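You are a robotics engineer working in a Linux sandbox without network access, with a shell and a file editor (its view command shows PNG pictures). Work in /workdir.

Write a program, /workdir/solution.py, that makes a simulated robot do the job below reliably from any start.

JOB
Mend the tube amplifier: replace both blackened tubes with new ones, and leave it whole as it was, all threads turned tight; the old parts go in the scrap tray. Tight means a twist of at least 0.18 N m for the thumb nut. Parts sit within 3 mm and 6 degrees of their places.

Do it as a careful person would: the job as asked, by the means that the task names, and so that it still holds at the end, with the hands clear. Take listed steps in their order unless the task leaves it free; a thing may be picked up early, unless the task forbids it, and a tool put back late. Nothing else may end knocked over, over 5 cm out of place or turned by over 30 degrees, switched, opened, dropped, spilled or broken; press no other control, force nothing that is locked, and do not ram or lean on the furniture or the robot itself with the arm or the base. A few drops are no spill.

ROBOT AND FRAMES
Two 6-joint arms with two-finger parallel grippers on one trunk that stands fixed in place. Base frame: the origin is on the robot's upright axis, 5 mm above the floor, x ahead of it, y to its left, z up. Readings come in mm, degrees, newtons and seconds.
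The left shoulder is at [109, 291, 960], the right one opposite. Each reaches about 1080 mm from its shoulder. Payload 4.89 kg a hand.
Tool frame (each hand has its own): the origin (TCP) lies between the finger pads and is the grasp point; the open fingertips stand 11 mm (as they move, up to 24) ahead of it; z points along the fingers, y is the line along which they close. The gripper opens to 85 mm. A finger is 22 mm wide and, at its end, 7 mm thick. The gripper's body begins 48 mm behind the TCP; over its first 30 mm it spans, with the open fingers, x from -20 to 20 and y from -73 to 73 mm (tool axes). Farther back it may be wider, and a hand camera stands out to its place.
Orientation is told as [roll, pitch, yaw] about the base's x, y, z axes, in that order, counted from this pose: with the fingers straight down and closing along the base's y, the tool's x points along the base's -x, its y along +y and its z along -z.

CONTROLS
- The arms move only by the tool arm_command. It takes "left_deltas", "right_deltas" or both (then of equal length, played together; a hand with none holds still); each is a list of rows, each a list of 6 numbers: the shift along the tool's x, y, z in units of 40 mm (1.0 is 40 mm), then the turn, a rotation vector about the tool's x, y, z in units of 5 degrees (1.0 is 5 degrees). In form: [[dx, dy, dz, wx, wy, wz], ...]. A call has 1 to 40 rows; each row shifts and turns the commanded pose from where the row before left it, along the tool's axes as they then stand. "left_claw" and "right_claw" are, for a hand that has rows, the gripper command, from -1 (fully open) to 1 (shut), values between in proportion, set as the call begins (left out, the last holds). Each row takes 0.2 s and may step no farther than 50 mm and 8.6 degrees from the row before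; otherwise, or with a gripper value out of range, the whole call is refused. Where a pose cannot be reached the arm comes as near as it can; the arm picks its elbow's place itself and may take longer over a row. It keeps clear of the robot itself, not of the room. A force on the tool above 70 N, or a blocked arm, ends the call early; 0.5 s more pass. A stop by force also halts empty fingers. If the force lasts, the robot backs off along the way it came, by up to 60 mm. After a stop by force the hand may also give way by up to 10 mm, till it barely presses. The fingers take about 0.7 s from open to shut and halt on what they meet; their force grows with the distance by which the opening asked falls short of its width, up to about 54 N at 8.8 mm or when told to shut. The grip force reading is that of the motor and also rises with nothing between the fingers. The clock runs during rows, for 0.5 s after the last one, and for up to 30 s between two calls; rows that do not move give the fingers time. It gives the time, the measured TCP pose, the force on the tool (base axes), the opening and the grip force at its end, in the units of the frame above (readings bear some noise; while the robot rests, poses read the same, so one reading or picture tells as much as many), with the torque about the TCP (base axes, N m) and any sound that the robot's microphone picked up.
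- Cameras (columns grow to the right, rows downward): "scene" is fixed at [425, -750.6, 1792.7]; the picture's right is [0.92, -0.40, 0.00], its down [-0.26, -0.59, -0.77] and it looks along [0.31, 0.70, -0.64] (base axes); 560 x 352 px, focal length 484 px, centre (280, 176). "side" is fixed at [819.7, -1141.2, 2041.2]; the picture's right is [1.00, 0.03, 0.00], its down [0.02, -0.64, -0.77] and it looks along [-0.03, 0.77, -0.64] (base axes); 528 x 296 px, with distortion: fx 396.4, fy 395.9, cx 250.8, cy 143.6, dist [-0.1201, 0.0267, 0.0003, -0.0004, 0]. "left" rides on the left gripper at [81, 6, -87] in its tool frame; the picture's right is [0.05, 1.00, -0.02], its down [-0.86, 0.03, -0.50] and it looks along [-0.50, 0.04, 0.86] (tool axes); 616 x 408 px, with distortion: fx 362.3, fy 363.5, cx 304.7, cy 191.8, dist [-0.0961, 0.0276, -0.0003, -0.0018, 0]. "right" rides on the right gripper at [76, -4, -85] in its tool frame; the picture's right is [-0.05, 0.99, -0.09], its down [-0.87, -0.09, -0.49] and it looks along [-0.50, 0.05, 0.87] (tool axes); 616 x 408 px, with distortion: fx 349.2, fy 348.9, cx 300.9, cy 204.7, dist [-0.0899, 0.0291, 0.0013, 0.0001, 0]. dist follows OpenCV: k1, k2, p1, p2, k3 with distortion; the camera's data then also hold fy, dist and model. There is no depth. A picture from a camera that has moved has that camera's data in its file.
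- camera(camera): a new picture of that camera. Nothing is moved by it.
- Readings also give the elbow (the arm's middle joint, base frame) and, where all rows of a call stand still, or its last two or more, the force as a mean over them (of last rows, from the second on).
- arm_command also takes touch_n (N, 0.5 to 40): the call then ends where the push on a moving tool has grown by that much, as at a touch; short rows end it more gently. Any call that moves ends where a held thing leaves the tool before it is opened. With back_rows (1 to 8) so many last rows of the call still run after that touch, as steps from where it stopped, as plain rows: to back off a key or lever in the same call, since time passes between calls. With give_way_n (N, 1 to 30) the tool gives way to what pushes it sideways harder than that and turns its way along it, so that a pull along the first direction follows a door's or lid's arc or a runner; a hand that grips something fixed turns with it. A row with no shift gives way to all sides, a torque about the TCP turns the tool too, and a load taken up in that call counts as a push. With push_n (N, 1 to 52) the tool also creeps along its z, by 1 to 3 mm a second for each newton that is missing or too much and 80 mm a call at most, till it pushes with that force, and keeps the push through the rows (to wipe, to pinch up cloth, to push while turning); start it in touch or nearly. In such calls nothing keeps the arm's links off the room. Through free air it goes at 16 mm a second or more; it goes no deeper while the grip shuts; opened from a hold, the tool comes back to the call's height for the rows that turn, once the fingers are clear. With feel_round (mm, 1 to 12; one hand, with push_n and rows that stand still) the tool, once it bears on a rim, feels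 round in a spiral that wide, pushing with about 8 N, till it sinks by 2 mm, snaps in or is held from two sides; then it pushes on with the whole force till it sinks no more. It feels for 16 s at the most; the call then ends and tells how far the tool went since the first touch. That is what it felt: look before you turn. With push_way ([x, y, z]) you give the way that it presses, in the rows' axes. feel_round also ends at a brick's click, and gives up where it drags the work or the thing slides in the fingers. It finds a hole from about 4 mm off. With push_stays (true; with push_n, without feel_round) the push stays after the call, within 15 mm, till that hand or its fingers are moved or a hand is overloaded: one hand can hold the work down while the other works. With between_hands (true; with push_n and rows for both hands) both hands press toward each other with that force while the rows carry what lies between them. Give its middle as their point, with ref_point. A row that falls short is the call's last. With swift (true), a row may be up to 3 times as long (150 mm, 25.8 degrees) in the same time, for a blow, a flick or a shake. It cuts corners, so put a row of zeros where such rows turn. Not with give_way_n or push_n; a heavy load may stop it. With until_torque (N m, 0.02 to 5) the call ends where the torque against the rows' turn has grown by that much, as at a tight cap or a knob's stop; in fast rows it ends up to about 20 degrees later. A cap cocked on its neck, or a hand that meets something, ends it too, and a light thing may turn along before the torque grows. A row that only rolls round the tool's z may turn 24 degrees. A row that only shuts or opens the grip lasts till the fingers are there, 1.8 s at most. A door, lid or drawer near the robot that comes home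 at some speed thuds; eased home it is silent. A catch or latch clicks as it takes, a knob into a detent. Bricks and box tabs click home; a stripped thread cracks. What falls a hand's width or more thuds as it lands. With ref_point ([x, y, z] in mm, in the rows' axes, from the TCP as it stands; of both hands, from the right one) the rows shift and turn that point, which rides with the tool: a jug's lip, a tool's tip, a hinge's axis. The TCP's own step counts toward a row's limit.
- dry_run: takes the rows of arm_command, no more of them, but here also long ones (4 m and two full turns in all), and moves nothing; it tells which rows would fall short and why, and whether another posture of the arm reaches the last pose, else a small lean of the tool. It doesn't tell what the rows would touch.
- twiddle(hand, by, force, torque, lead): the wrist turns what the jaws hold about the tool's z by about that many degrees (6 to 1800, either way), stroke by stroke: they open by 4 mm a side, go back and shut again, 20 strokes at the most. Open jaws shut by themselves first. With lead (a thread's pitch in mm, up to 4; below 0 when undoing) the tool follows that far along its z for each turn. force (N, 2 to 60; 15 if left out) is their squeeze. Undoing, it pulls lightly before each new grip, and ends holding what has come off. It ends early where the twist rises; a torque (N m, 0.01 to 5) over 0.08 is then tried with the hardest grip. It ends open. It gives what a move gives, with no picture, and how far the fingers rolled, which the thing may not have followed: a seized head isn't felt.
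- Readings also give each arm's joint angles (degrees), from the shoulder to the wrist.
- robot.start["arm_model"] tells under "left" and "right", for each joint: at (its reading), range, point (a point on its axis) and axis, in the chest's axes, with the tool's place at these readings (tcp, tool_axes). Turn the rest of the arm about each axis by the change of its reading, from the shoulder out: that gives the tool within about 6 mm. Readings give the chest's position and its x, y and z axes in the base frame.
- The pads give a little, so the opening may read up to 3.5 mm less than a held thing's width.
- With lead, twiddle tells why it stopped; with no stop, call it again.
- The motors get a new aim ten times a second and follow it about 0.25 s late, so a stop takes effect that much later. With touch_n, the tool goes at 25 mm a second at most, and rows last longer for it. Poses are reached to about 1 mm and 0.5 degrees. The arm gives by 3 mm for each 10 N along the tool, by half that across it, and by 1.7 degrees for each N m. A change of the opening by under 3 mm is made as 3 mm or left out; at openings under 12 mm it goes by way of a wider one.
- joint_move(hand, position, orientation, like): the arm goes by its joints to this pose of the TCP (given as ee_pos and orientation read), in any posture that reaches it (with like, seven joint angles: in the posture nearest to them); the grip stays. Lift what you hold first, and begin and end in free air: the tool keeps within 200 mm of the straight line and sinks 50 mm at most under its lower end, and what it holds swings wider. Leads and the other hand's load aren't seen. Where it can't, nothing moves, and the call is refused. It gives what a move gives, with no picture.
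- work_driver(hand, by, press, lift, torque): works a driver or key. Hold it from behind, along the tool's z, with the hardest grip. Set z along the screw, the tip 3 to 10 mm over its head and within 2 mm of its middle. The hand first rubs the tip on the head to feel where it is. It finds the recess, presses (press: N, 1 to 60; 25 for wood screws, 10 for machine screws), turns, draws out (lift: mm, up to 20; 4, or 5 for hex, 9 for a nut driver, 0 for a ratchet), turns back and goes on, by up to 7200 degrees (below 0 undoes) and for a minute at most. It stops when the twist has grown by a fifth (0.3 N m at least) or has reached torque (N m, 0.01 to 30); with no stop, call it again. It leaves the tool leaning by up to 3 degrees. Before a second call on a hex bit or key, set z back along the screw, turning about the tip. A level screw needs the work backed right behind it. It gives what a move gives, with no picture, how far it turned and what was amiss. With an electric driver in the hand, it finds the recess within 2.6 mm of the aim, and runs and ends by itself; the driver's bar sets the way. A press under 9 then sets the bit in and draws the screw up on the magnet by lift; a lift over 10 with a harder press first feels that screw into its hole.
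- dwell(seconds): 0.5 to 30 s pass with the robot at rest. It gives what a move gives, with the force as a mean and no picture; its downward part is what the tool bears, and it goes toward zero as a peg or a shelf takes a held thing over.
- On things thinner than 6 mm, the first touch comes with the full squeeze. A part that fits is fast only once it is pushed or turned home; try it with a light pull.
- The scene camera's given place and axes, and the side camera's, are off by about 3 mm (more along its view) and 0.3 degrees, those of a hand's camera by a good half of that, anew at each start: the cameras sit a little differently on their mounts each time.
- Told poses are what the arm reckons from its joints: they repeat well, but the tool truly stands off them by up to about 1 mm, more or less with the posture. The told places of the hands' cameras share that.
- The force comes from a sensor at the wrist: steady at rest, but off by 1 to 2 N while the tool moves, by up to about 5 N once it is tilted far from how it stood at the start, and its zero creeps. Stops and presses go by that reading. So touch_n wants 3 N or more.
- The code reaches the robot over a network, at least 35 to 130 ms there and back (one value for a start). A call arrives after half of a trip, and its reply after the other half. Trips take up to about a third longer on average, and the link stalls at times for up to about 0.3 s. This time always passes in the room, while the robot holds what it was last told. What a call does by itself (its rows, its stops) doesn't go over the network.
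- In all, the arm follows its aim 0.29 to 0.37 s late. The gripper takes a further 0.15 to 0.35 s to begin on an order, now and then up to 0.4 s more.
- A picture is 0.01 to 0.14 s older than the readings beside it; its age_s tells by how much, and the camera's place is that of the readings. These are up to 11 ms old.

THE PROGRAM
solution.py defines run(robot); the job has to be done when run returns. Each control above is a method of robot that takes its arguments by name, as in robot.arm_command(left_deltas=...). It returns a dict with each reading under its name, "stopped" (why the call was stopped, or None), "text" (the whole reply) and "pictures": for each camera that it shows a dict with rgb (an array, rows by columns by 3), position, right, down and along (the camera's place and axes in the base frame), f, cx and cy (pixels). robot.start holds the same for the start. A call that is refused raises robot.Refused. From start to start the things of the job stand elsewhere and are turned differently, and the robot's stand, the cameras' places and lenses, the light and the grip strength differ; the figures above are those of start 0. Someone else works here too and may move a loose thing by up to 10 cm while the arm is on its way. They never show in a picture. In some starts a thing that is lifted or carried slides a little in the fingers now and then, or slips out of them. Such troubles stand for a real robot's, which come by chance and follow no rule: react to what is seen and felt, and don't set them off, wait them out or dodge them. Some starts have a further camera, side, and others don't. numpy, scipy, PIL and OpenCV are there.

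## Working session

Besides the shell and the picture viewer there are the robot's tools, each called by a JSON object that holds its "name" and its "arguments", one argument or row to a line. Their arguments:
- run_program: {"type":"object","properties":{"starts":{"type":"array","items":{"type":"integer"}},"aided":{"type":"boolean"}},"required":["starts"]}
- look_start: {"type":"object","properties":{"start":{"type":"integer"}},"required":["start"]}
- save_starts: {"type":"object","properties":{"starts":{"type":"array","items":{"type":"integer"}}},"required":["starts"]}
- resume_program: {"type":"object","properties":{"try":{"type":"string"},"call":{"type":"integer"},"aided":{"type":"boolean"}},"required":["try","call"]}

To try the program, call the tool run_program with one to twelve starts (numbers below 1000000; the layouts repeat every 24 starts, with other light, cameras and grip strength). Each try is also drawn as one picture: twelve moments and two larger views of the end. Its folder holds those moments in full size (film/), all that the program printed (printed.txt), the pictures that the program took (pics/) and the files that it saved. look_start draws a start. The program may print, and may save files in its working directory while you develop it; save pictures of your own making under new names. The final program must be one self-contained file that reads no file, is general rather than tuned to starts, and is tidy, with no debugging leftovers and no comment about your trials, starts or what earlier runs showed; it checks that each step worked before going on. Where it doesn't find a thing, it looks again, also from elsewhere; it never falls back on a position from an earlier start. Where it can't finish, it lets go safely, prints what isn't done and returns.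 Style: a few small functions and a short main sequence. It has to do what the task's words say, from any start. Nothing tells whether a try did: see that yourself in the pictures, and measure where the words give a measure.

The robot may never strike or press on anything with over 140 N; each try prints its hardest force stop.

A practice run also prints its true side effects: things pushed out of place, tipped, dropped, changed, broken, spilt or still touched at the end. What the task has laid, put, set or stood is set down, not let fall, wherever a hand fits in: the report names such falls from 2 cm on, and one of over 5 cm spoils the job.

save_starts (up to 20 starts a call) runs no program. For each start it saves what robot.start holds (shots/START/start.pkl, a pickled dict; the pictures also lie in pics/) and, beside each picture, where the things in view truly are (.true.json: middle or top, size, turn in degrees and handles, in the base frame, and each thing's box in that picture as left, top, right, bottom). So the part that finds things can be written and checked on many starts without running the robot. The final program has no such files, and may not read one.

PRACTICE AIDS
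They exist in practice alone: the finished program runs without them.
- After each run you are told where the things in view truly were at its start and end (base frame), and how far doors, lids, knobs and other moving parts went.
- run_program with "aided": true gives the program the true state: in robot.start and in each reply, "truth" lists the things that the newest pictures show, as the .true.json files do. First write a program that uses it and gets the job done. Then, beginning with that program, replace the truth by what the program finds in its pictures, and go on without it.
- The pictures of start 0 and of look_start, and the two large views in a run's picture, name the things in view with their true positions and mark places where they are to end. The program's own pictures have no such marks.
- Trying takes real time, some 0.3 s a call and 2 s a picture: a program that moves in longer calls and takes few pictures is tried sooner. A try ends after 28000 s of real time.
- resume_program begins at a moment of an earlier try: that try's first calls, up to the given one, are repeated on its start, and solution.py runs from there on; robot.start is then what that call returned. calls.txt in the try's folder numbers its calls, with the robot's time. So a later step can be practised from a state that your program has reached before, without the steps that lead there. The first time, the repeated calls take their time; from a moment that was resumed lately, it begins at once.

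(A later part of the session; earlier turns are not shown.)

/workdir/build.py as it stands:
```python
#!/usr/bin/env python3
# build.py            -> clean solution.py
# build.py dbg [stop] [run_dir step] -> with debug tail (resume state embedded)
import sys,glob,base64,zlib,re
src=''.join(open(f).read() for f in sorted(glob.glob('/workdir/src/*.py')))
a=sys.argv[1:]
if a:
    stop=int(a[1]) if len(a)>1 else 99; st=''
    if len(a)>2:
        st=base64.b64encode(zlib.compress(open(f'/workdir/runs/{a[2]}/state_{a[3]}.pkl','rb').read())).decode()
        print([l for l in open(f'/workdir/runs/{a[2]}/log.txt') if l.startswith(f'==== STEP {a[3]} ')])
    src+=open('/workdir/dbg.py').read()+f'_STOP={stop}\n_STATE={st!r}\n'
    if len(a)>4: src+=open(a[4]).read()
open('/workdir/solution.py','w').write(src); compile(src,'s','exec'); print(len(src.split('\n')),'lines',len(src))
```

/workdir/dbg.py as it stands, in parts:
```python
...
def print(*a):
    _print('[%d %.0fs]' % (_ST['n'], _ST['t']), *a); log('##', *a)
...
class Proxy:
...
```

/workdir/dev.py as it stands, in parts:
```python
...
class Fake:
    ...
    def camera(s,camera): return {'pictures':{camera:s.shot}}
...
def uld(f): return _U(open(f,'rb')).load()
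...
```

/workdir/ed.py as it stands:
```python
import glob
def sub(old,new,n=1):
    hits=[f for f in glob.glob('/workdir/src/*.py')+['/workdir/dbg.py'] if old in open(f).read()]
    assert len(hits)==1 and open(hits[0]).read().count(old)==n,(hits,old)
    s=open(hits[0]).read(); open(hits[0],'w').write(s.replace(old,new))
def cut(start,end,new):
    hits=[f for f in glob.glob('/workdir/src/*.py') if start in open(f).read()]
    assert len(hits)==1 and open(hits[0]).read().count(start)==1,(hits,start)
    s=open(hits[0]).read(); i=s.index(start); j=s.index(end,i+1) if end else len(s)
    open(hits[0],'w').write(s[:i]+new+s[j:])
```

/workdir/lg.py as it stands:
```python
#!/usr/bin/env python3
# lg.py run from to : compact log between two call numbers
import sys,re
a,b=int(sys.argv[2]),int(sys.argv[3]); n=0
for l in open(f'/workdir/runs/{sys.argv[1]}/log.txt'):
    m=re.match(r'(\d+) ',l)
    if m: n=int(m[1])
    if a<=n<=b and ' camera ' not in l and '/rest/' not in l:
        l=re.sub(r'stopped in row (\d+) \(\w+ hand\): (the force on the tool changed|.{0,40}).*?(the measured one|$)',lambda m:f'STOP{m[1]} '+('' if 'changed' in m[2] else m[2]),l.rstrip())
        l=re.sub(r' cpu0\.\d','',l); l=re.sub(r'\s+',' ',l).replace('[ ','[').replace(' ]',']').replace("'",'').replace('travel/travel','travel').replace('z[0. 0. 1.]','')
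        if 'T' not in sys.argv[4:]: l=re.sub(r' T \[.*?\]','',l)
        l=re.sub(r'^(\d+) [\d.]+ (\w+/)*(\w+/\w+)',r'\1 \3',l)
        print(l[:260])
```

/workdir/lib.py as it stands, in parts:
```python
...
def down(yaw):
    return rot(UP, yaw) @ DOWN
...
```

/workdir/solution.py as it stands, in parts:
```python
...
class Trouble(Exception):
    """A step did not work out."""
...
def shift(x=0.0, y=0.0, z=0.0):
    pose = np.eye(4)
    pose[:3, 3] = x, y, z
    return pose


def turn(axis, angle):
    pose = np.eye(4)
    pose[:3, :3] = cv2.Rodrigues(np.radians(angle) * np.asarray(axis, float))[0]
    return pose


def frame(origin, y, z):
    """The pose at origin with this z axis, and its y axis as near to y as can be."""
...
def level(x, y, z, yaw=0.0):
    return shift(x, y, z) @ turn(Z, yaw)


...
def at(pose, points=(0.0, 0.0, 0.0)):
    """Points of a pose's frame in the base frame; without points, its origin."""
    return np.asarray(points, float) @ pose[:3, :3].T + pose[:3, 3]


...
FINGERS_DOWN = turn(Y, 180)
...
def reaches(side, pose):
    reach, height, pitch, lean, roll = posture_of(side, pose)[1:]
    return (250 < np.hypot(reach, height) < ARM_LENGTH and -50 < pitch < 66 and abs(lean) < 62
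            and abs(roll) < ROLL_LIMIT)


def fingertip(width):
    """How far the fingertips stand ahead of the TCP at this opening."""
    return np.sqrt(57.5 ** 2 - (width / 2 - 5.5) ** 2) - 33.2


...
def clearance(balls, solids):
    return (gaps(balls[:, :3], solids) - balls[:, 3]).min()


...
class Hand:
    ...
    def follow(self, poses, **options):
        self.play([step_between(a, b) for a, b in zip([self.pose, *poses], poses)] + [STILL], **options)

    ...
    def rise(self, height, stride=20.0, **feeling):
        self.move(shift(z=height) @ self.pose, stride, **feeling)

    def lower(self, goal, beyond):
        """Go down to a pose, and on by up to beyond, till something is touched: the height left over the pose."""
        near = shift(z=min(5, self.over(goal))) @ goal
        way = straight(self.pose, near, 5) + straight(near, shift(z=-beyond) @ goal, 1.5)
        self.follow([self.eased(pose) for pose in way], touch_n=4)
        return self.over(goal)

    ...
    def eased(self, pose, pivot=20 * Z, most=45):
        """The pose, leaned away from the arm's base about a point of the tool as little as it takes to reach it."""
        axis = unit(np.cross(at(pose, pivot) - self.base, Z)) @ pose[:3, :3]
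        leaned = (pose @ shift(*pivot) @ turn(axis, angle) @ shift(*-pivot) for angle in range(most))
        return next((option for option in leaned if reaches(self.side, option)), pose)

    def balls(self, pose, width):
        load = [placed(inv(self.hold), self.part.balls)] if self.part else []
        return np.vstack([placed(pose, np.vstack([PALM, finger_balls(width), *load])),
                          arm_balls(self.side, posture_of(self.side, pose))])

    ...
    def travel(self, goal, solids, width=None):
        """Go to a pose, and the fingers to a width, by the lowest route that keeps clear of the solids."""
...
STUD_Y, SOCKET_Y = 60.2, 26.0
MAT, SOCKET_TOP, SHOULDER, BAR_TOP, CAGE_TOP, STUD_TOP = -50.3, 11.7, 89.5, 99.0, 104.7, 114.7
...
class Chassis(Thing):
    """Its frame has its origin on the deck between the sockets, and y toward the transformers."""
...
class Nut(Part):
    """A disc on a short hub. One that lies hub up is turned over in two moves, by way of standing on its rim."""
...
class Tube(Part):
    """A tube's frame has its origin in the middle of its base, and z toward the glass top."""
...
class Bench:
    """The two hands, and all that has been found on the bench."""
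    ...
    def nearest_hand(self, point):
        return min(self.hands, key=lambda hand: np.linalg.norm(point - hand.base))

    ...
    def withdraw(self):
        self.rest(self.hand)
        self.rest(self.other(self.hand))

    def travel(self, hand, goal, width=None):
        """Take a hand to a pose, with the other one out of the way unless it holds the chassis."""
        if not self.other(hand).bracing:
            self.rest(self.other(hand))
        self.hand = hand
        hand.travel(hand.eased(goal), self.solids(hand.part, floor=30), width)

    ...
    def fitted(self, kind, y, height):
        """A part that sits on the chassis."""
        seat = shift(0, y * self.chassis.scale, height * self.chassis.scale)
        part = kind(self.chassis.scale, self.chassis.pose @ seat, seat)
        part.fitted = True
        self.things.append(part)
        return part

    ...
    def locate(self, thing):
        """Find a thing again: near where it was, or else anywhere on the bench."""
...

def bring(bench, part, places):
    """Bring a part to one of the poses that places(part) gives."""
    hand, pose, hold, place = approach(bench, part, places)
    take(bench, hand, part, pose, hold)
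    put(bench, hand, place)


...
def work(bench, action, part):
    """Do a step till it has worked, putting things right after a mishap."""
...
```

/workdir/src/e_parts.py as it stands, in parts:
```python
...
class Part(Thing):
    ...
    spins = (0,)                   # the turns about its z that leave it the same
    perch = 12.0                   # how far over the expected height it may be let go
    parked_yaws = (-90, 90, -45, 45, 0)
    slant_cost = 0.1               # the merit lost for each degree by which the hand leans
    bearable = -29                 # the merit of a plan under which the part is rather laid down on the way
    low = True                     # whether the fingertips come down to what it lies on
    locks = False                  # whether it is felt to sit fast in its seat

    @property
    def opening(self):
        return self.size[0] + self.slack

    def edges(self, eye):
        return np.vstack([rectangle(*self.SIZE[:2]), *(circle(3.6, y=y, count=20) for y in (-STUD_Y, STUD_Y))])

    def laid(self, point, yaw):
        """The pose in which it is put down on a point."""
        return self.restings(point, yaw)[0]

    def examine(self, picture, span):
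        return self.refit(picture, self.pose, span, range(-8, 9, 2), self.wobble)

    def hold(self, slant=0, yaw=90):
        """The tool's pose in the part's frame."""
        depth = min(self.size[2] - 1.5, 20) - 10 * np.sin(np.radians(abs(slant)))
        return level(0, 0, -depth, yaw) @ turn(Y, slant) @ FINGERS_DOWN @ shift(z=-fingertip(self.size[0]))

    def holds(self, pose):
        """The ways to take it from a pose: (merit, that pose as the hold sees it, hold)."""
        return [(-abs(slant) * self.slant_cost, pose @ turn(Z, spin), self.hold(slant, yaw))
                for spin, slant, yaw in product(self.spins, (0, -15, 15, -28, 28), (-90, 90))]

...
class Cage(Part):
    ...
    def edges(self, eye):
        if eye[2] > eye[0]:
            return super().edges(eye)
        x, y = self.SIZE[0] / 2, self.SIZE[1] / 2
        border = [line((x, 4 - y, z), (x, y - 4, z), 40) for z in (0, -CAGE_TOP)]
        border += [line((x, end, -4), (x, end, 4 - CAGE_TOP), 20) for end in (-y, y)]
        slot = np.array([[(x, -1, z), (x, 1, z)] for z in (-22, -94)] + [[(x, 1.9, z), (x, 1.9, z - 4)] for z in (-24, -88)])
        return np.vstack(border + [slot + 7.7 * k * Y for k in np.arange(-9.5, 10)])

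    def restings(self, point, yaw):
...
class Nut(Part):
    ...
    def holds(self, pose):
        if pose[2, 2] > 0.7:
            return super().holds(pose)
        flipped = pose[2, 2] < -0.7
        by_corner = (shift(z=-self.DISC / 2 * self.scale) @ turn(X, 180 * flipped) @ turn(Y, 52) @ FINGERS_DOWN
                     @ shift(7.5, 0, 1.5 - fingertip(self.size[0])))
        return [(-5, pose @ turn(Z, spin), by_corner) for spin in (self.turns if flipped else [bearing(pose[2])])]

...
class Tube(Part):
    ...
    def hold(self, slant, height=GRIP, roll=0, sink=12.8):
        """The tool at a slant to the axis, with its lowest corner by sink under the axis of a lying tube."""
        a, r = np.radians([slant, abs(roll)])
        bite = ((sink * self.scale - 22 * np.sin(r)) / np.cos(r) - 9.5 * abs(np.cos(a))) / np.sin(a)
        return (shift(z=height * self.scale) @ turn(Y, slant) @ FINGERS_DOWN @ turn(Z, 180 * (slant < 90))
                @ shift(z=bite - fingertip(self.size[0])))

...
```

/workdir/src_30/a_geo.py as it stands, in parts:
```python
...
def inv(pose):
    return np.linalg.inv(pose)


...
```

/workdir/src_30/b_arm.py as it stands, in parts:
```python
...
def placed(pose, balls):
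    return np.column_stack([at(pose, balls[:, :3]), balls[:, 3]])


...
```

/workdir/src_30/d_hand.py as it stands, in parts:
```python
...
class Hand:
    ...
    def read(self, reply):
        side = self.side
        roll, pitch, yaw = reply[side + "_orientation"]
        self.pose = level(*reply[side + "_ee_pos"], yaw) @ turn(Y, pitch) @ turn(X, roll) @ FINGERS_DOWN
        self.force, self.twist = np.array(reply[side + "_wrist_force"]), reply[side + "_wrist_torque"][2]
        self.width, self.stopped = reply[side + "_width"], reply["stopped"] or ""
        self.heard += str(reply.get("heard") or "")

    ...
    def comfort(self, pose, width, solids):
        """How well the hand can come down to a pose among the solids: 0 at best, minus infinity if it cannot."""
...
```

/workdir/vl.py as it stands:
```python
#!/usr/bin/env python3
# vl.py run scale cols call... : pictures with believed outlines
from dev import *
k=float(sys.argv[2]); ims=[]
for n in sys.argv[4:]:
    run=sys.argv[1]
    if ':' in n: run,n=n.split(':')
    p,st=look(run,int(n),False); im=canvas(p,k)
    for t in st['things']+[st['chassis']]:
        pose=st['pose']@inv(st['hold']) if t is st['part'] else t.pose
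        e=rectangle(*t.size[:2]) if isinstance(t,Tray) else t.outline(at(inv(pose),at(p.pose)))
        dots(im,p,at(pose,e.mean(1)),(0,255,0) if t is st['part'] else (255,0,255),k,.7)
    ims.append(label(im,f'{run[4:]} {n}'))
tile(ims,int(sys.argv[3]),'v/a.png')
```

```bash
cd /workdir && python - <<'E'
from ed import *
sub('''        slot = np.array([[(x, -1, z), (x, 1, z)] for z in (-22, -94)] + [[(x, 1.9, z), (x, 1.9, z - 4)] for z in (-24, -88)])
''','''        slot = np.array([[(x, -1, z), (x, 1, z)] for z in (-22, -94)]
                        + [[(x, 1.9, z), (x, 1.9, z - 4)] for z in (-24, -88)])
''')
sub('''def bring(bench, part, places):
    """Bring a part to one of the poses that places(part) gives."""
''','''def stand_up(bench, cage):
    """Tip a fallen cage upright: the shut fingers draw the upper rim of its open end over the lower one, and down."""
    width, height = cage.size[::2]
    pivot = frame(at(cage.pose, [-width / 2, 0, -height]), cage.pose[:3, 1], Z)
    arc = [at(turn(Y, angle), [-8, 0, width - angle / 18]) for angle in range(0, 60, 4)]
    way = [pivot @ shift(*point + 11 * X) for point in [*arc, *np.linspace(arc[-1], (12, 0, 20), 10), (36, 0, 26)]]
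    tools = [turn(Z, yaw) @ FINGERS_DOWN @ shift(z=-fingertip(0)) for yaw in (180, 0)]
    hand, solids = bench.nearest_hand(at(pivot)), bench.solids(cage)
    for tool in tools:
        poses = [hand.eased(tip @ tool) for tip in way]
        if all(reaches(hand.side, pose) and clearance(hand.balls(pose, 0), solids) > 2 for pose in poses):
            bench.travel(hand, shift(z=30) @ poses[0], 0)
            felt = shift(z=hand.lower(poses[0], 10) - 1)
            hand.follow([felt @ pose for pose in poses[1:]])
            hand.rise(height + 20, 10)
            cage.pose = pivot @ shift(-10, 0, height)
            return bench.locate(cage)
    raise Trouble("the fallen cage cannot be stood up")


def bring(bench, part, places):
    """Bring a part to one of the poses that places(part) gives."""
    if isinstance(part, Cage) and part.pose[2, 2] < 0.7:
        stand_up(bench, part)
''')
E
cat > x_cage.py <<'E'

def run(robot):
    robot = Proxy(robot)
    start = dict(robot.dwell(seconds=0.5)); start['pictures'] = {s: robot.camera(camera=s)['pictures'][s] for s in ('left', 'right')}
    robot.start = start
    try:
        bench = _ST['bench'] = Bench(robot); s = 122 / 120.4
        pose = level(760, 245, 907.3 - CAGE_TOP * s, 2)
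        bench.chassis, bench.middle = Chassis(s, pose), at(pose, (MAT - 4) * s * Z)
        for y in (-SOCKET_Y, SOCKET_Y): bench.fitted(NewTube, y, SOCKET_TOP + Tube.BASE)
        bench.fitted(Bar, 0, BAR_TOP)
        cage = bench.fitted(Cage, 0, CAGE_TOP); cage.fitted = False; cage.pose = level(775, 680, 900, 80)
        for y, p in ((STUD_Y, (675, 557)), (-STUD_Y, (748, 539))):
            n = bench.fitted(Nut, y, CAGE_TOP + Nut.SIZE[2]); n.fitted = False; n.pose = level(*p, 763.5)
        bench.locate(cage)
        work(bench, mount, cage)
        bench.withdraw()
    except Exception:
        print('FAILED', traceback.format_exc()[-700:])
E
./build.py dbg && cat x_cage.py >> solution.py
```

```text
1642 lines 79618
```

{"name": "resume_program", "arguments": {
  "try": "030_start101",
  "call": 411,
  "aided": true
}}

```text
start 101: the program ran to its end; ended at 1067 s after 39 calls; force stops 0; side effects: none; picture: runs/031_start101/film.png
truly, at the start (base frame, mm): tube cage middle [759.0, 245.0, 854.0], turned -89.0 degrees; red-based tube middle [812.0, 127.0, 766.0], turned -157.0 degrees; red-based tube middle [798.0, -65.0, 757.0], turned -177.0 degrees; thumb nut middle [757.0, 306.0, 916.0], turned -143.0 degrees; thumb nut middle [760.0, 184.0, 915.0], turned -22.0 degrees; blackened tube middle [758.0, 272.0, 847.0], turned -89.0 degrees; blackened tube middle [759.0, 219.0, 847.0], turned -89.0 degrees; scrap tray top [692.0, 67.0, 754.0], turned -94.0 degrees; scrap tray middle [692.0, 67.0, 765.0], turned -94.0 degrees
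truly, at the end (base frame, mm): tube cage middle [760.0, 245.0, 854.0], turned -89.0 degrees; red-based tube middle [760.0, 219.0, 847.0], turned -55.0 degrees; red-based tube middle [759.0, 272.0, 847.0], turned 96.0 degrees; thumb nut middle [675.0, 557.0, 757.0], turned -156.0 degrees; thumb nut middle [748.0, 539.0, 757.0], turned -65.0 degrees; blackened tube middle [694.0, 85.0, 769.0], turned -89.0 degrees; blackened tube middle [692.0, 45.0, 769.0], turned -84.0 degrees; scrap tray top [692.0, 67.0, 754.0], turned -94.0 degrees
```

```bash
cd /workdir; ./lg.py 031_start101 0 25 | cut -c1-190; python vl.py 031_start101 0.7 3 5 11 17
```

```text
 TEXT
4 view/travel l 6 W85.0 -> [729.7 682.8 1093.8] [-0.1 0.2 2.2] F [-0.9 0.1 1.] w 85.1 g 0.0
 spot cage 0.95 [787.3 758.1 771.3] y-26.9 z[0.2 0.98 0.01] cpu6.2
 refit cage 0.35 [771.7 680.3 899.9] y78.2 
6 view/travel l 14 W85.0 -> [755.5 268.8 997.2] [0. -0.1 -52.9] F [-0.7 -0.2 1.] w 85.1 g 0.1
8 view/travel l 15 W85.0 -> [748.2 245.5 996.8] [0. -0.2 57.2] F [-0.1 0.1 0.7] w 85.1 g 0.1
 refit chassis 0.84 [760.8 243.9 802.3] y1.4 
 refit chassis 0.88 [760.2 244.3 802.2] y1.4 
 measure_chassis [760.4 244.3 802.6] y1.4  cpu1.9
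10 stand_up/travel l 14 W0.0 -> [764.8 651.9 853.] [0.2 0.2 77.9] F [-0.9 -0.7 0.7] w 0.0 g 34.1
11 stand_up/lower l 18 {touch_n: 4} -> [764.6 651.5 820.7] [-0.3 -0.2 78.4] F [-0.6 -0.3 0.7] w 0.0 g 32.5 STOP14 
12 mount/stand_up l 26 -> [755.4 607.8 791.8] [0.2 0.1 78.4] F [-1.1 -0.2 0.7] w 0.0 g 34.5
13 rise/move l 14 -> [755.5 608.8 916.7] [0.2 0.1 78.4] F [-0.5 -0.1 0.6] w 0.0 g 34.4
14 view/travel l 11 W85.0 -> [722.2 667.2 1043.1] [-0.1 -0.4 1.4] F [-0.9 -0.7 0.] w 85.1 g 0.0
 spot cage 0.77 [764.8 664.7 850.7] y-100.0 z[0.01 0.12 0.99] cpu6.6
 refit cage 0.67 [765.1 664.3 849.4] y-99.9 
16 view/travel l 13 W85.0 -> [770.3 708.6 1043.3] [-0.1 0.2 -88.7] F [-0.2 0.2 0.] w 85.1 g 0.1
 spot cage 0.98 [765.4 665.2 851.7] y80.0 z[0.03 0.14 0.99] cpu6.8
 refit cage 0.67 [765.4 665.2 850.1] y-100.0 
 plan cage -0.6 left slant 0 take [-5.4 -5.9 -41.8] put [0. -0. -85.2] at [760.4 244.3 908.7] y1.4 
18 approach/travel l 11 W67.1 -> [765.5 670.7 926.5] [-8.1 0.3 -10.1] F [-0.6 -0.2 0.5] w 67.2 g 0.1
 refit cage 0.90 [764.4 665. 851.6] y80.1 z[0.03 0.14 0.99]
 plan cage -0.6 left slant 0 take [-5.4 -5.9 -41.7] put [0. -0. -85.2] at [760.4 244.3 908.7] y1.4 
20 grasp/travel l 3 W67.1 -> [764.1 664.9 886.3] [-8.1 0.3 -10.1] F [-0.6 -0.5 1.] w 67.2 g 0.0
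21 grasp/lower l 11 {touch_n: 4} -> [764.8 664.8 851.7] [-7.9 0. -9.6] F [-0.7 -0.4 0.3] w 67.2 g 0.1
22 settle/move l 2 -> [764.9 664.8 851.8] [-7.9 0. -10.1] F [-0.8 -0.7 0.3] w 67.2 g 0.1
23 settle/move l 2 -> [763.9 664.7 850.8] [-8.6 0.1 -10.1] F [-1. -0.6 0.8] w 67.2 g 0.0
24 settle/move l 2 -> [764.7 665.1 851.9] [-7.9 0. -9.6] F [-0.7 -0.5 0.1] w 67.2 g 0.0
25 grip/grip l 1 W48.1 -> [764.8 665.1 852.] [-7.8 0. -9.6] F [-0.6 -0.2 0.3] w 55.2 g 33.9Traceback (most recent call last):
  File "/workdir/vl.py", line 8, in <module>
    p,st=look(run,int(n),False); im=canvas(p,k)
         ~~~~^^^^^^^^^^^^^^^^^^
  File "/workdir/dev.py", line 42, in look
    p,l=looks(run)[n]; st=uld(l); pic=Picture(shot_of(p)); pic.pose=st['pose']@st['mount']
        ~~~~~~~~~~^^^
KeyError: 11
```

View /workdir/v/a.png

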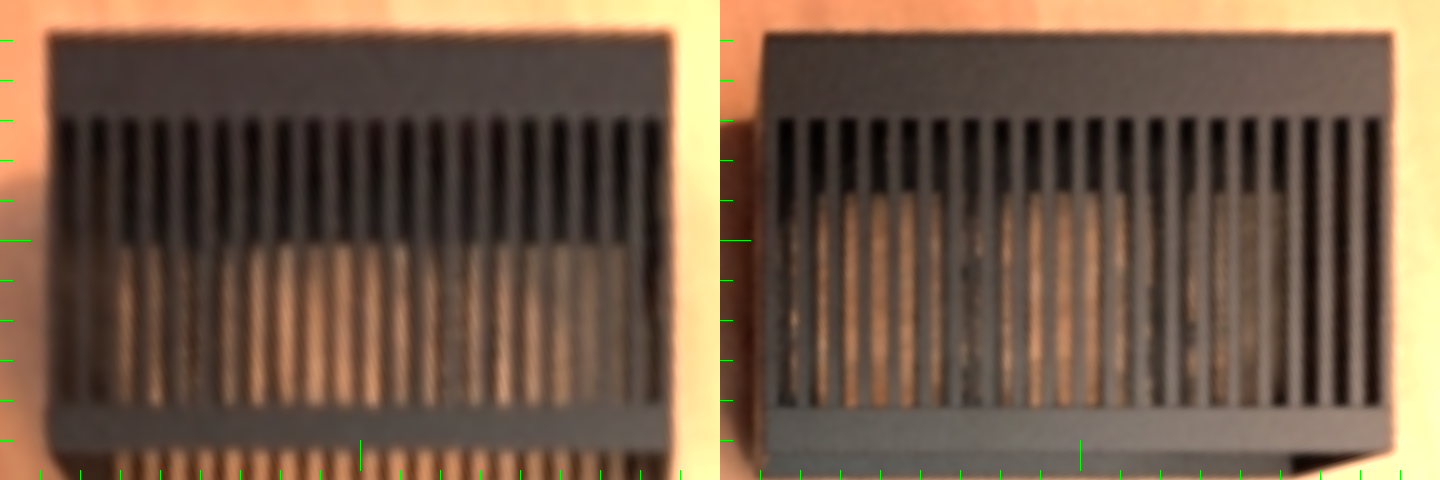

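```bash
cd /workdir && ./build.py dbg
```

```text
1642 lines 79618
```

{"name": "run_program", "arguments": {
  "starts": [101,105,109,110,106,111,112,114,115,113],
  "aided": true
}}

```text
start 101: the program ran to its end; ended at 1253 s after 617 calls; force stops 0; side effects: none; picture: runs/032_start101/film.png
truly, at the start (base frame, mm): tube cage middle [759.0, 245.0, 854.0], turned -89.0 degrees; red-based tube middle [812.0, 127.0, 766.0], turned -157.0 degrees; red-based tube middle [798.0, -65.0, 757.0], turned -177.0 degrees; thumb nut middle [757.0, 306.0, 916.0], turned -143.0 degrees; thumb nut middle [760.0, 184.0, 915.0], turned -22.0 degrees; blackened tube middle [758.0, 272.0, 847.0], turned -89.0 degrees; blackened tube middle [759.0, 219.0, 847.0], turned -89.0 degrees; scrap tray top [692.0, 67.0, 754.0], turned -94.0 degrees; scrap tray middle [692.0, 67.0, 765.0], turned -94.0 degrees
truly, at the end (base frame, mm): tube retainer middle [760.0, 244.0, 897.0], turned -89.0 degrees; tube cage middle [759.0, 245.0, 854.0], turned -89.0 degrees; red-based tube middle [760.0, 218.0, 847.0], turned -63.0 degrees; red-based tube middle [759.0, 271.0, 847.0], turned 88.0 degrees; thumb nut middle [758.0, 305.0, 914.0], turned -31.0 degrees; thumb nut middle [761.0, 184.0, 914.0], turned 80.0 degrees; blackened tube middle [694.0, 89.0, 770.0], turned -91.0 degrees; blackened tube middle [691.0, 50.0, 769.0], turned 76.0 degrees; scrap tray top [693.0, 67.0, 754.0], turned -94.0 degrees
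[616 1250s] done to step 13

start 105: the program ran to its end; ended at 1327 s after 631 calls; force stops 0; side effects: none; picture: runs/032_start105/film.png
truly, at the start (base frame, mm): tube cage middle [768.0, 252.0, 845.0], turned -88.0 degrees; red-based tube middle [889.0, 47.0, 756.0], turned 4.0 degrees; red-based tube middle [804.0, -36.0, 755.0], turned -160.0 degrees; thumb nut middle [766.0, 312.0, 905.0], turned -110.0 degrees; thumb nut middle [771.0, 191.0, 904.0], turned -88.0 degrees; blackened tube middle [767.0, 278.0, 837.0], turned -88.0 degrees; blackened tube middle [769.0, 225.0, 837.0], turned -88.0 degrees; scrap tray top [711.0, 26.0, 745.0], turned 162.0 degrees; scrap tray middle [711.0, 26.0, 756.0], turned 162.0 degrees
truly, at the end (base frame, mm): tube cage middle [769.0, 251.0, 845.0], turned -88.0 degrees; red-based tube middle [769.0, 278.0, 837.0], turned 62.0 degrees; red-based tube middle [770.0, 225.0, 837.0], turned -96.0 degrees; thumb nut middle [767.0, 312.0, 904.0], turned -50.0 degrees; thumb nut middle [772.0, 191.0, 904.0], turned -74.0 degrees; blackened tube middle [728.0, 19.0, 760.0], turned 162.0 degrees; blackened tube middle [692.0, 32.0, 760.0], turned 169.0 degrees; scrap tray top [712.0, 26.0, 745.0], turned 161.0 degrees
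[277 651s] Trying anew, as stopped in row 5 (left hand): the held thing left the tool; the commanded pose is now the measured one
[630 1324s] done to step 13

start 109: the program ran to its end; ended at 1429 s after 782 calls; force stops 0; side effects: none; picture: runs/032_start109/film.png
truly, at the start (base frame, mm): tube cage middle [887.0, 158.0, 840.0], turned -93.0 degrees; red-based tube middle [832.0, 33.0, 756.0], turned -167.0 degrees; red-based tube middle [949.0, -63.0, 756.0], turned 124.0 degrees; thumb nut middle [890.0, 215.0, 896.0], turned 72.0 degrees; thumb nut middle [884.0, 100.0, 896.0], turned -93.0 degrees; blackened tube middle [888.0, 183.0, 832.0], turned -93.0 degrees; blackened tube middle [886.0, 133.0, 832.0], turned -93.0 degrees; scrap tray top [796.0, -72.0, 745.0], turned -170.0 degrees; amplifier chassis middle [883.0, 195.0, 821.0], turned -93.0 degrees; repair board middle [853.0, 212.0, 743.0], turned -95.0 degrees
truly, at the end (base frame, mm): tube cage middle [886.0, 158.0, 840.0], turned -93.0 degrees; red-based tube middle [888.0, 182.0, 832.0], turned -156.0 degrees; red-based tube middle [886.0, 132.0, 832.0], turned -104.0 degrees; thumb nut middle [890.0, 215.0, 896.0], turned -76.0 degrees; thumb nut middle [884.0, 100.0, 896.0], turned 122.0 degrees; blackened tube middle [775.0, -73.0, 760.0], turned -167.0 degrees; blackened tube middle [815.0, -68.0, 760.0], turned 2.0 degrees; scrap tray top [796.0, -72.0, 745.0], turned -170.0 degrees
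[781 1425s] done to step 13

start 110: the program ran to its end; ended at 1244 s after 625 calls; force stops 0; side effects: none; picture: runs/032_start110/film.png
truly, at the start (base frame, mm): tube cage middle [828.0, 338.0, 860.0], turned -105.0 degrees; red-based tube middle [1070.0, 330.0, 762.0], turned 4.0 degrees; red-based tube middle [865.0, 69.0, 771.0], turned 8.0 degrees; thumb nut middle [844.0, 397.0, 920.0], turned -28.0 degrees; thumb nut middle [812.0, 279.0, 920.0], turned -144.0 degrees; blackened tube middle [835.0, 363.0, 852.0], turned -105.0 degrees; blackened tube middle [821.0, 312.0, 852.0], turned -105.0 degrees; scrap tray top [743.0, 180.0, 759.0], turned -104.0 degrees
truly, at the end (base frame, mm): tube cage middle [829.0, 337.0, 860.0], turned -106.0 degrees; red-based tube middle [820.0, 311.0, 852.0], turned 119.0 degrees; red-based tube middle [835.0, 362.0, 852.0], turned 46.0 degrees; thumb nut middle [844.0, 396.0, 919.0], turned -13.0 degrees; thumb nut middle [811.0, 278.0, 919.0], turned -129.0 degrees; blackened tube middle [758.0, 219.0, 775.0], turned -107.0 degrees; blackened tube middle [738.0, 150.0, 775.0], turned -94.0 degrees; scrap tray top [744.0, 180.0, 759.0], turned -104.0 degrees
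[624 1241s] done to step 13

start 106: the program ran to its end; ended at 1178 s after 536 calls; force stops 0; side effects: none; picture: runs/032_start106/film.png
truly, at the start (base frame, mm): tube cage middle [908.0, 263.0, 858.0], turned -103.0 degrees; red-based tube middle [946.0, 69.0, 770.0], turned 58.0 degrees; red-based tube middle [778.0, -123.0, 761.0], turned -127.0 degrees; thumb nut middle [922.0, 321.0, 918.0], turned -43.0 degrees; thumb nut middle [894.0, 204.0, 917.0], turned 2.0 degrees; blackened tube middle [914.0, 288.0, 850.0], turned -103.0 degrees; blackened tube middle [902.0, 237.0, 850.0], turned -103.0 degrees; scrap tray top [762.0, 88.0, 759.0], turned 167.0 degrees; teal band t-shirt middle [712.0, -318.0, 777.0], its own corners (two of the hem, then the upper outer ends) [[634.0, -303.0, 747.0], [706.0, -312.0, 747.0], [735.0, -425.0, 747.0], [677.0, -230.0, 747.0]], the middle of its top edge [787.0, -360.0, 751.0], 20% lying open
truly, at the end (base frame, mm): tube retainer middle [871.0, 462.0, 759.0], turned 170.0 degrees; tube cage middle [931.0, 683.0, 798.0], turned 167.0 degrees; red-based tube middle [914.0, 289.0, 850.0], turned -142.0 degrees; red-based tube middle [902.0, 237.0, 850.0], turned -123.0 degrees; thumb nut middle [896.0, 556.0, 761.0], turned -105.0 degrees; thumb nut middle [969.0, 539.0, 761.0], turned -86.0 degrees; blackened tube middle [788.0, 81.0, 774.0], turned 170.0 degrees; blackened tube middle [739.0, 90.0, 774.0], turned -24.0 degrees; scrap tray top [762.0, 88.0, 759.0], turned 167.0 degrees; amplifier chassis middle [912.0, 302.0, 838.0], turned -103.0 degrees; repair board middle [875.0, 292.0, 757.0], turned -104.0 degrees; teal band t-shirt middle [712.0, -318.0, 777.0], its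 own corners (two of the hem, then the upper outer ends) [[634.0, -303.0, 747.0], [706.0, -312.0, 747.0], [735.0, -425.0, 747.0], [677.0, -230.0, 747.0]], the middle of its top edge [787.0, -360.0, 751.0], 20% lying open
[193 447s] Trying anew, as the tube does not leave its socket
[367 800s] Trying anew, as the tube does not snap into its socket
[427 924s] Trying anew, as the fingers have missed the retainer bar
[438 945s] Trying anew, as neither hand can get at the retainer bar
[449 971s] Trying anew, as neither hand can get at the retainer bar
[460 997s] Trying anew, as neither hand can get at the retainer bar
[469 1019s] Trying anew, as neither hand can get at the retainer bar
[478 1042s] Trying anew, as neither hand can get at the retainer bar
[487 1062s] Trying anew, as neither hand can get at the retainer bar
[496 1081s] Trying anew, as neither hand can get at the retainer bar
[507 1106s] Trying anew, as neither hand can get at the retainer bar
[518 1132s] Trying anew, as neither hand can get at the retainer bar
[527 1155s] Trying anew, as neither hand can get at the retainer bar
[536 1178s] Trying anew, as neither hand can get at the retainer bar
[536 1178s] FAILED Traceback (most recent call last):
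  File "solution.py", line 1634, in run
    work(bench, action, part)
    ~~~~^^^^^^^^^^^^^^^^^^^^^
  File "solution.py", line 1540, in work
    raise Trouble("the %s cannot be brought to its place" % part.name)
<run_path>.Trouble: the retainer bar cannot be brought to its place

start 111: the program ran to its end; ended at 1561 s after 881 calls; force stops 0; side effects: none; picture: runs/032_start111/film.png
truly, at the start (base frame, mm): tube cage middle [888.0, 360.0, 859.0], turned -115.0 degrees; red-based tube middle [977.0, 254.0, 769.0], turned 163.0 degrees; red-based tube middle [921.0, 64.0, 769.0], turned 108.0 degrees; thumb nut middle [914.0, 416.0, 920.0], turned -174.0 degrees; thumb nut middle [861.0, 304.0, 919.0], turned -115.0 degrees; blackened tube middle [899.0, 384.0, 851.0], turned -115.0 degrees; blackened tube middle [876.0, 336.0, 851.0], turned -115.0 degrees; scrap tray top [765.0, 36.0, 755.0], turned 43.0 degrees
truly, at the end (base frame, mm): tube cage middle [891.0, 359.0, 859.0], turned -115.0 degrees; red-based tube middle [879.0, 335.0, 851.0], turned -106.0 degrees; red-based tube middle [902.0, 383.0, 851.0], turned -142.0 degrees; thumb nut middle [916.0, 415.0, 919.0], turned -170.0 degrees; thumb nut middle [864.0, 303.0, 919.0], turned -147.0 degrees; blackened tube middle [767.0, 25.0, 770.0], turned -53.0 degrees; blackened tube middle [789.0, 4.0, 768.0], turned -45.0 degrees; scrap tray top [768.0, 31.0, 755.0], turned 42.0 degrees
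[370 804s] Trying anew, as the tube does not snap into its socket
[441 952s] Trying anew, as the fingers meet something on their way to the cage
[880 1558s] done to step 13

start 112: the program ran to its end; ended at 1294 s after 622 calls; force stops 0; side effects: none; picture: runs/032_start112/film.png
truly, at the start (base frame, mm): tube cage middle [848.0, 155.0, 864.0], turned -93.0 degrees; red-based tube middle [875.0, 1.0, 774.0], turned 143.0 degrees; red-based tube middle [878.0, -94.0, 774.0], turned -116.0 degrees; thumb nut middle [851.0, 216.0, 924.0], turned -93.0 degrees; thumb nut middle [844.0, 93.0, 924.0], turned -93.0 degrees; blackened tube middle [849.0, 181.0, 856.0], turned -93.0 degrees; blackened tube middle [846.0, 128.0, 856.0], turned -93.0 degrees; scrap tray top [722.0, -39.0, 762.0], turned 51.0 degrees
truly, at the end (base frame, mm): tube retainer middle [848.0, 155.0, 907.0], turned -93.0 degrees; tube cage middle [848.0, 154.0, 864.0], turned -94.0 degrees; red-based tube middle [850.0, 182.0, 856.0], turned -133.0 degrees; red-based tube middle [847.0, 128.0, 856.0], turned -66.0 degrees; thumb nut middle [852.0, 216.0, 924.0], turned -153.0 degrees; thumb nut middle [845.0, 93.0, 924.0], turned -63.0 degrees; blackened tube middle [738.0, -19.0, 778.0], turned 61.0 degrees; blackened tube middle [712.0, -57.0, 778.0], turned 41.0 degrees; scrap tray top [723.0, -39.0, 762.0], turned 51.0 degrees; teal band t-shirt middle [680.0, -430.0, 781.0], its own corners (two of the hem, then the upper outer ends) [[601.0, -419.0, 751.0], [674.0, -425.0, 751.0], [709.0, -537.0, 751.0], [641.0, -344.0, 751.0]], the middle of its top edge [757.0, -469.0, 755.0], 20% lying open
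[621 1290s] done to step 13

start 114: the simulator could not run this start; take another

start 115: the program ran to its end; ended at 1454 s after 760 calls; force stops 0; side effects: none; picture: runs/032_start115/film.png
truly, at the start (base frame, mm): tube cage middle [739.0, 363.0, 842.0], turned -63.0 degrees; red-based tube middle [915.0, 258.0, 752.0], turned 94.0 degrees; red-based tube middle [832.0, 15.0, 748.0], turned -111.0 degrees; thumb nut middle [712.0, 415.0, 900.0], turned -63.0 degrees; thumb nut middle [766.0, 310.0, 901.0], turned 152.0 degrees; blackened tube middle [727.0, 385.0, 835.0], turned -63.0 degrees; blackened tube middle [750.0, 340.0, 835.0], turned -63.0 degrees; scrap tray top [733.0, 154.0, 745.0], turned 25.0 degrees
truly, at the end (base frame, mm): tube cage middle [740.0, 364.0, 842.0], turned -63.0 degrees; red-based tube middle [751.0, 340.0, 835.0], turned -107.0 degrees; red-based tube middle [727.0, 386.0, 835.0], turned -22.0 degrees; thumb nut middle [712.0, 416.0, 900.0], turned 65.0 degrees; thumb nut middle [766.0, 311.0, 900.0], turned 11.0 degrees; blackened tube middle [758.0, 165.0, 760.0], turned 43.0 degrees; blackened tube middle [714.0, 143.0, 760.0], turned 15.0 degrees; scrap tray top [733.0, 154.0, 745.0], turned 25.0 degrees; amplifier chassis middle [716.0, 394.0, 823.0], turned -63.0 degrees
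[267 620s] Trying anew, as the fingers have missed the new tube
[586 1179s] Trying anew, as stopped in row 5 (left hand): the held thing left the tool; the commanded pose is now the measured one
[609 1219s] Trying anew, as stopped in row 5 (left hand): the held thing left the tool; the commanded pose is now the measured one
[759 1452s] done to step 13

start 113: the simulator could not run this start; take another
```

```bash
cd /workdir; ./lg.py 032_start106 412 450 | cut -c1-170 | grep -v "settle/\|refit chassis"; ls runs/032_start106/look_4[1-3]*
```

```text
412 release/grip r 1 W36.1 -> [898.2 226. 876.3] [0.2 -57.3 66.3] F [0. -0.1 -1.7] w 36.0 g 0.1
413 rise/move r 4 -> [898.4 226.4 916.2] [0.2 -57.3 66.3] F [0.9 -0.1 -1.4] w 36.0 g 0.2
414 release/move r 3 -> [886.4 198.6 935.3] [0.2 -57.3 66.3] F [-0.4 -0.7 -0.6] w 36.0 g 0.0
==== STEP 10 mount retainer bar call 414 t 898.0
416 view/travel l 15 W85.0 -> [905.7 286.3 993.6] [0. 0. -68.6] F [0.1 0.5 -0.3] w 84.9 g 0.0
418 view/travel l 15 W85.0 -> [897.8 262.3 994.2] [0.3 -0.1 41.4] F [0.4 0.1 0.] w 84.9 g 0.0
 measure_chassis [907.8 262.1 802.9] y-13.7  cpu1.4
 plan retainer bar -2.1 left slant 0 take [-0.1 -0.2 -28.6] put [0. 0. 77.9] at [907.8 262.1 902.8] y-13.7 
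420 approach/travel l 11 W33.6 -> [915.2 501.5 852.1] [-0.4 0. -14.3] F [0.6 -0.4 0.2] w 33.6 g 0.1
 refit retainer bar 1.00 [913.9 501.4 762.] y-104.1 
 plan retainer bar -2.0 left slant 0 take [-0.1 -0.2 -28.6] put [0. 0. 77.9] at [907.8 262.1 902.8] y-13.7 
422 grasp/travel l 3 W33.6 -> [914.5 501.5 812.8] [-0.4 0. -14.3] F [0.7 -0.5 0.1] w 33.6 g 0.0
423 grasp/lower l 24 {touch_n: 4} -> [914. 501.3 776.3] [0.1 0. -13.8] F [0.9 -0.5 0.6] w 33.6 g 0.6 STOP14 
427 grip/grip l 1 W14.6 -> [914. 501.6 778.4] [-0.4 0. -14.5] F [1.2 -0.4 -0.4] w 14.4 g 0.1
## Trying anew, as the fingers have missed the retainer bar
428 recover/grip l 1 W18.4 -> [914. 501.6 778.4] [-0.4 0. -14.5] F [1.2 -0.6 -0.5] w 18.3 g 0.0
429 rise/move l 4 -> [914.1 501.5 823.6] [-0.3 -0.1 -14.5] F [0.7 0.1 -0.7] w 18.3 g 0.1
431 view/travel l 15 W85.0 -> [907.2 285.9 992.4] [-0.1 0. -68.7] F [1. -0.4 -0.1] w 85.2 g 0.0
433 view/travel l 15 W85.0 -> [897.8 263.7 994.6] [0.1 -0.1 41.3] F [1.2 0.2 -0.2] w 85.2 g 0.1
 measure_chassis [908. 261.9 802.9] y-13.7  cpu1.3
 plan retainer bar -2.0 left slant 0 take [-0.1 -0.2 -28.6] put [0. 0. 77.9] at [908. 261.9 902.8] y-13.7 
435 approach/travel l 11 W33.6 -> [914.2 502.5 852.5] [-0.2 -0.1 -14.2] F [1. -0.1 -0.3] w 33.3 g 0.1
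 refit retainer bar 0.16 [896.2 480. 762.1] y-98.3 
437 view/travel l 4 W85.0 -> [871.1 512.9 951.4] [0.1 0. -13.7] F [0.5 -0.7 -0.4] w 84.9 g 0.1
 spot retainer bar 1.00 [870. 460.2 760.7] y-100.2 z[-0.01 -0.01 1.] cpu2.7
 refit retainer bar 0.01 [912.1 499.7 762.] y-102.2 
 plan retainer bar ()
 plan retainer bar ()
## Trying anew, as neither hand can get at the retainer bar
439 recover/grip l 1 W85.0 -> [871.2 512.9 951.3] [0.1 0. -13.7] F [0.6 -0.8 -0.6] w 84.9 g 0.1
440 rise/move l 5 -> [871.2 512.9 996.4] [0.1 -0.1 -13.7] F [0.9 -0.4 -1.] w 84.9 g 0.0
442 view/travel l 15 W85.0 -> [906.7 284.2 992.2] [-0.3 0.1 -68.9] F [0.7 0.1 -1.1] w 84.9 g 0.1
444 view/travel l 15 W85.0 -> [897.8 263.9 992.7] [-0.2 -0.1 41.7] F [0.6 0. 0.] w 84.9 g 0.2
 measure_chassis [907.8 262.1 802.9] y-13.7  cpu1.4
446 view/travel l 6 W85.0 -> [858.7 417.7 950.1] [-0.1 -0.2 76.1] F [1. -0.9 0.] w 84.9 g 0.1
 spot retainer bar 0.79 [869.3 467.1 748.7] y-100.0 z[0. -0.04 1.] cpu2.8
 refit retainer bar 0.68 [870.8 461.3 760.9] y-100.5 z[-0.01 -0.01 1.]
448 view/travel l 13 W85.0 -> [827.2 471.8 950.1] [-0.1 0.3 -13.5] F [1.4 -1.1 -0.2] w 84.9 g 0.0
 spot retainer bar 1.00 [870.6 460.6 761.1] y-100.3  cpu2.7
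 refit retainer bar 1.00 [870.7 460.5 760.6] y-100.2 z[-0.01 -0.01 1.]
 plan retainer bar ()
 plan retainer bar ()
## Trying anew, as neither hand can get at the retainer bar
450 recover/grip l 1 W85.0 -> [827.2 471.9 950.1] [-0.1 0.3 -13.4] F [1.1 -1. -0.5] w 84.9 g 0.1
runs/032_start106/look_417.pkl
runs/032_start106/look_419.pkl
runs/032_start106/look_421.pkl
runs/032_start106/look_432.pkl
runs/032_start106/look_434.pkl
runs/032_start106/look_436.pkl
runs/032_start106/look_438.pkl
```

```bash
cd /workdir && python vl.py 032_start106 0.9 2 438 447
```

```text
(no output)
```

View /workdir/v/a.png

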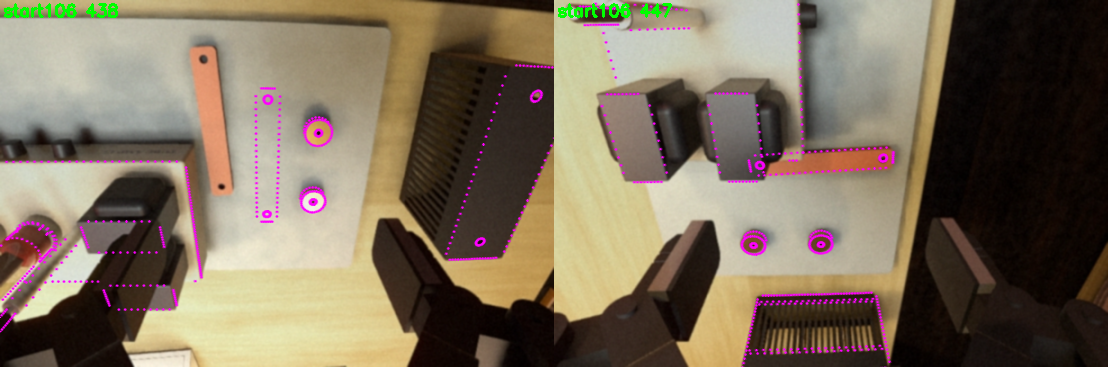

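```bash
cd /workdir && cat > t43.py <<'E'
# monte carlo: part moved by up to 10 cm -> is there a plan?   t43.py steps n
from dev import *
import dev,time,collections
exec(open('src/z_main.py').read(),dev.__dict__)
rng=np.random.default_rng(0)
def cases(steps_,n):
    for f in sorted(glob.glob('runs/028*')+glob.glob('runs/032*')):
        for k in steps_:
            if not os.path.exists(f'{f}/state_{k}.pkl'): continue
            B,steps,_,_=uld(f'{f}/state_{k}.pkl'); part=steps[k][1]; p0=part.pose; c=0; part.mishaps=1; part.tries=1
            for _ in range(200):
                a=rng.uniform(0,6.283); part.pose=shift(*rng.uniform(30,100)*np.array([np.cos(a),np.sin(a)]))@shift(*at(p0))@turn(Z,rng.uniform(-15,15))@shift(*-at(p0))@p0
                if clearance(placed(part.pose,part.balls),B.solids(part))<4: continue
                yield f,k,B,part
                c+=1
                if c==n: break
if __name__=='__main__':
    res=collections.Counter()
    for f,k,B,part in cases(list(map(int,sys.argv[1].split(','))),int(sys.argv[2])):
        solids=B.solids(part)
        ok=any(h.comfort(pose@hold,part.opening,solids)>-np.inf for m,pose,hold in sorted(part.holds(part.pose),key=first,reverse=True) for h in B.hands)
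        res[k,ok]+=1
        if not ok and 'v' in sys.argv: q=inv(B.chassis.pose)@part.pose; print(f[-8:],k,at(q).round(),q[:2,2],'gap %.0f'%clearance(placed(part.pose,part.balls),solids),'dist %.0f'%np.linalg.norm(at(part.pose)-B.nearest_hand(at(part.pose)).base))
    print(sorted(res.items()))
E
(timeout 550 python t43.py 10,11,12,13 10 &  timeout 550 python t43.py 8,9 6 v; wait)
```

```text
[((10, False), 62), ((10, True), 138), ((11, False), 4), ((11, True), 186), ((12, True), 190), ((13, True), 190)]
_start50 9 [311. -73. -38.] [ 0.34 -0.94] gap 20 dist 1117
_start58 8 [ 172. -157.  -41.] [-0.05  1.  ] gap 19 dist 1057
_start62 9 [261. 159. -40.] [ 0.32 -0.95] gap 20 dist 1080
_start62 9 [316.  66. -40.] [ 0.09 -1.  ] gap 20 dist 1112
_start62 9 [234.  18. -40.] [ 0.44 -0.9 ] gap 20 dist 1026
_start62 9 [304.   8. -40.] [ 0.03 -1.  ] gap 20 dist 1092
start110 9 [252. 113. -42.] [ 0.27 -0.96] gap 19 dist 1060
start110 9 [251. 117. -42.] [ 0.51 -0.86] gap 19 dist 1061
start110 9 [252. 117. -42.] [ 0.51 -0.86] gap 19 dist 1062
start110 9 [255.  24. -42.] [ 0.53 -0.84] gap 19 dist 1047
start111 9 [210.  21. -46.] [-0.16 -0.99] gap 14 dist 1054
start115 9 [ 148. -204.  -38.] [ 0.89 -0.43] gap 14 dist 944
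[((8, False), 1), ((8, True), 119), ((9, False), 11), ((9, True), 109)]
```

```bash
cd /workdir; python - <<'E'
from ed import *
sub('''    @property
    def low(self):
        return not self.fitted
''','''    @property
    def low(self):
        return not self.fitted

    def holds(self, pose):
        """Where it lies too close to something, it can be taken by an end."""
        return super().holds(pose) + [(-4 - abs(slant) * self.slant_cost, pose, shift(y=y) @ self.hold(slant, yaw))
                                      for y, slant, yaw in product((-56, 56), (0, -28, 28, -50, 50), (-90, 90))]
''')
E
timeout 550 python t43.py 10,11 10 v
```

```text
_start50 10 [-49. 506. -49.] [-0.  0.] gap 14 dist 990
_start53 10 [-24. 192. -43.] [0. 0.] gap 7 dist 701
_start57 10 [175. 384. -50.] [0.   0.01] gap 15 dist 970
_start57 10 [198. 397. -50.] [0.   0.01] gap 15 dist 995
_start57 10 [225. 239. -50.] [0.   0.01] gap 15 dist 1002
_start58 10 [ 31. 185. -41.] [-0. -0.] gap 5 dist 942
_start60 10 [215. 345. -51.] [-0. -0.] gap 14 dist 972
_start60 10 [234. 312. -51.] [-0. -0.] gap 14 dist 983
_start61 10 [ 24. 180. -40.] [-0.  0.] gap 6 dist 889
_start65 10 [  9. 175. -39.] [0.   0.01] gap 4 dist 810
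_start65 10 [  4. 191. -39.] [0.   0.01] gap 11 dist 805
_start65 10 [ 26. 178. -39.] [0.   0.01] gap 9 dist 826
start105 10 [232. 356. -50.] [-0.   -0.01] gap 15 dist 973
start106 10 [ -5. 204. -41.] [-0.  0.] gap 13 dist 914
start106 10 [  4. 197. -41.] [-0.  0.] gap 11 dist 920
start109 10 [ 18. 193. -40.] [ 0. -0.] gap 20 dist 883
start109 10 [  6. 190. -40.] [ 0. -0.] gap 9 dist 872
start109 10 [ 10. 186. -40.] [ 0. -0.] gap 15 dist 875
start110 10 [  6. 206. -42.] [0. 0.] gap 14 dist 860
start110 10 [ 14. 206. -42.] [0. 0.] gap 22 dist 867
start111 11 [-90. 478.  46.] [-0.  0.] gap 14 dist 1040
start111 11 [-116.  485.   46.] [-0.  0.] gap 14 dist 1028
start111 11 [-134.  475.   46.] [-0.  0.] gap 14 dist 1009
start111 11 [-79. 464.  46.] [-0.  0.] gap 14 dist 1037
start111 11 [-120.  504.   46.] [-0.  0.] gap 14 dist 1040
start111 11 [-89. 467.  46.] [-0.  0.] gap 14 dist 1032
[((10, False), 20), ((10, True), 180), ((11, False), 6), ((11, True), 184)]
```

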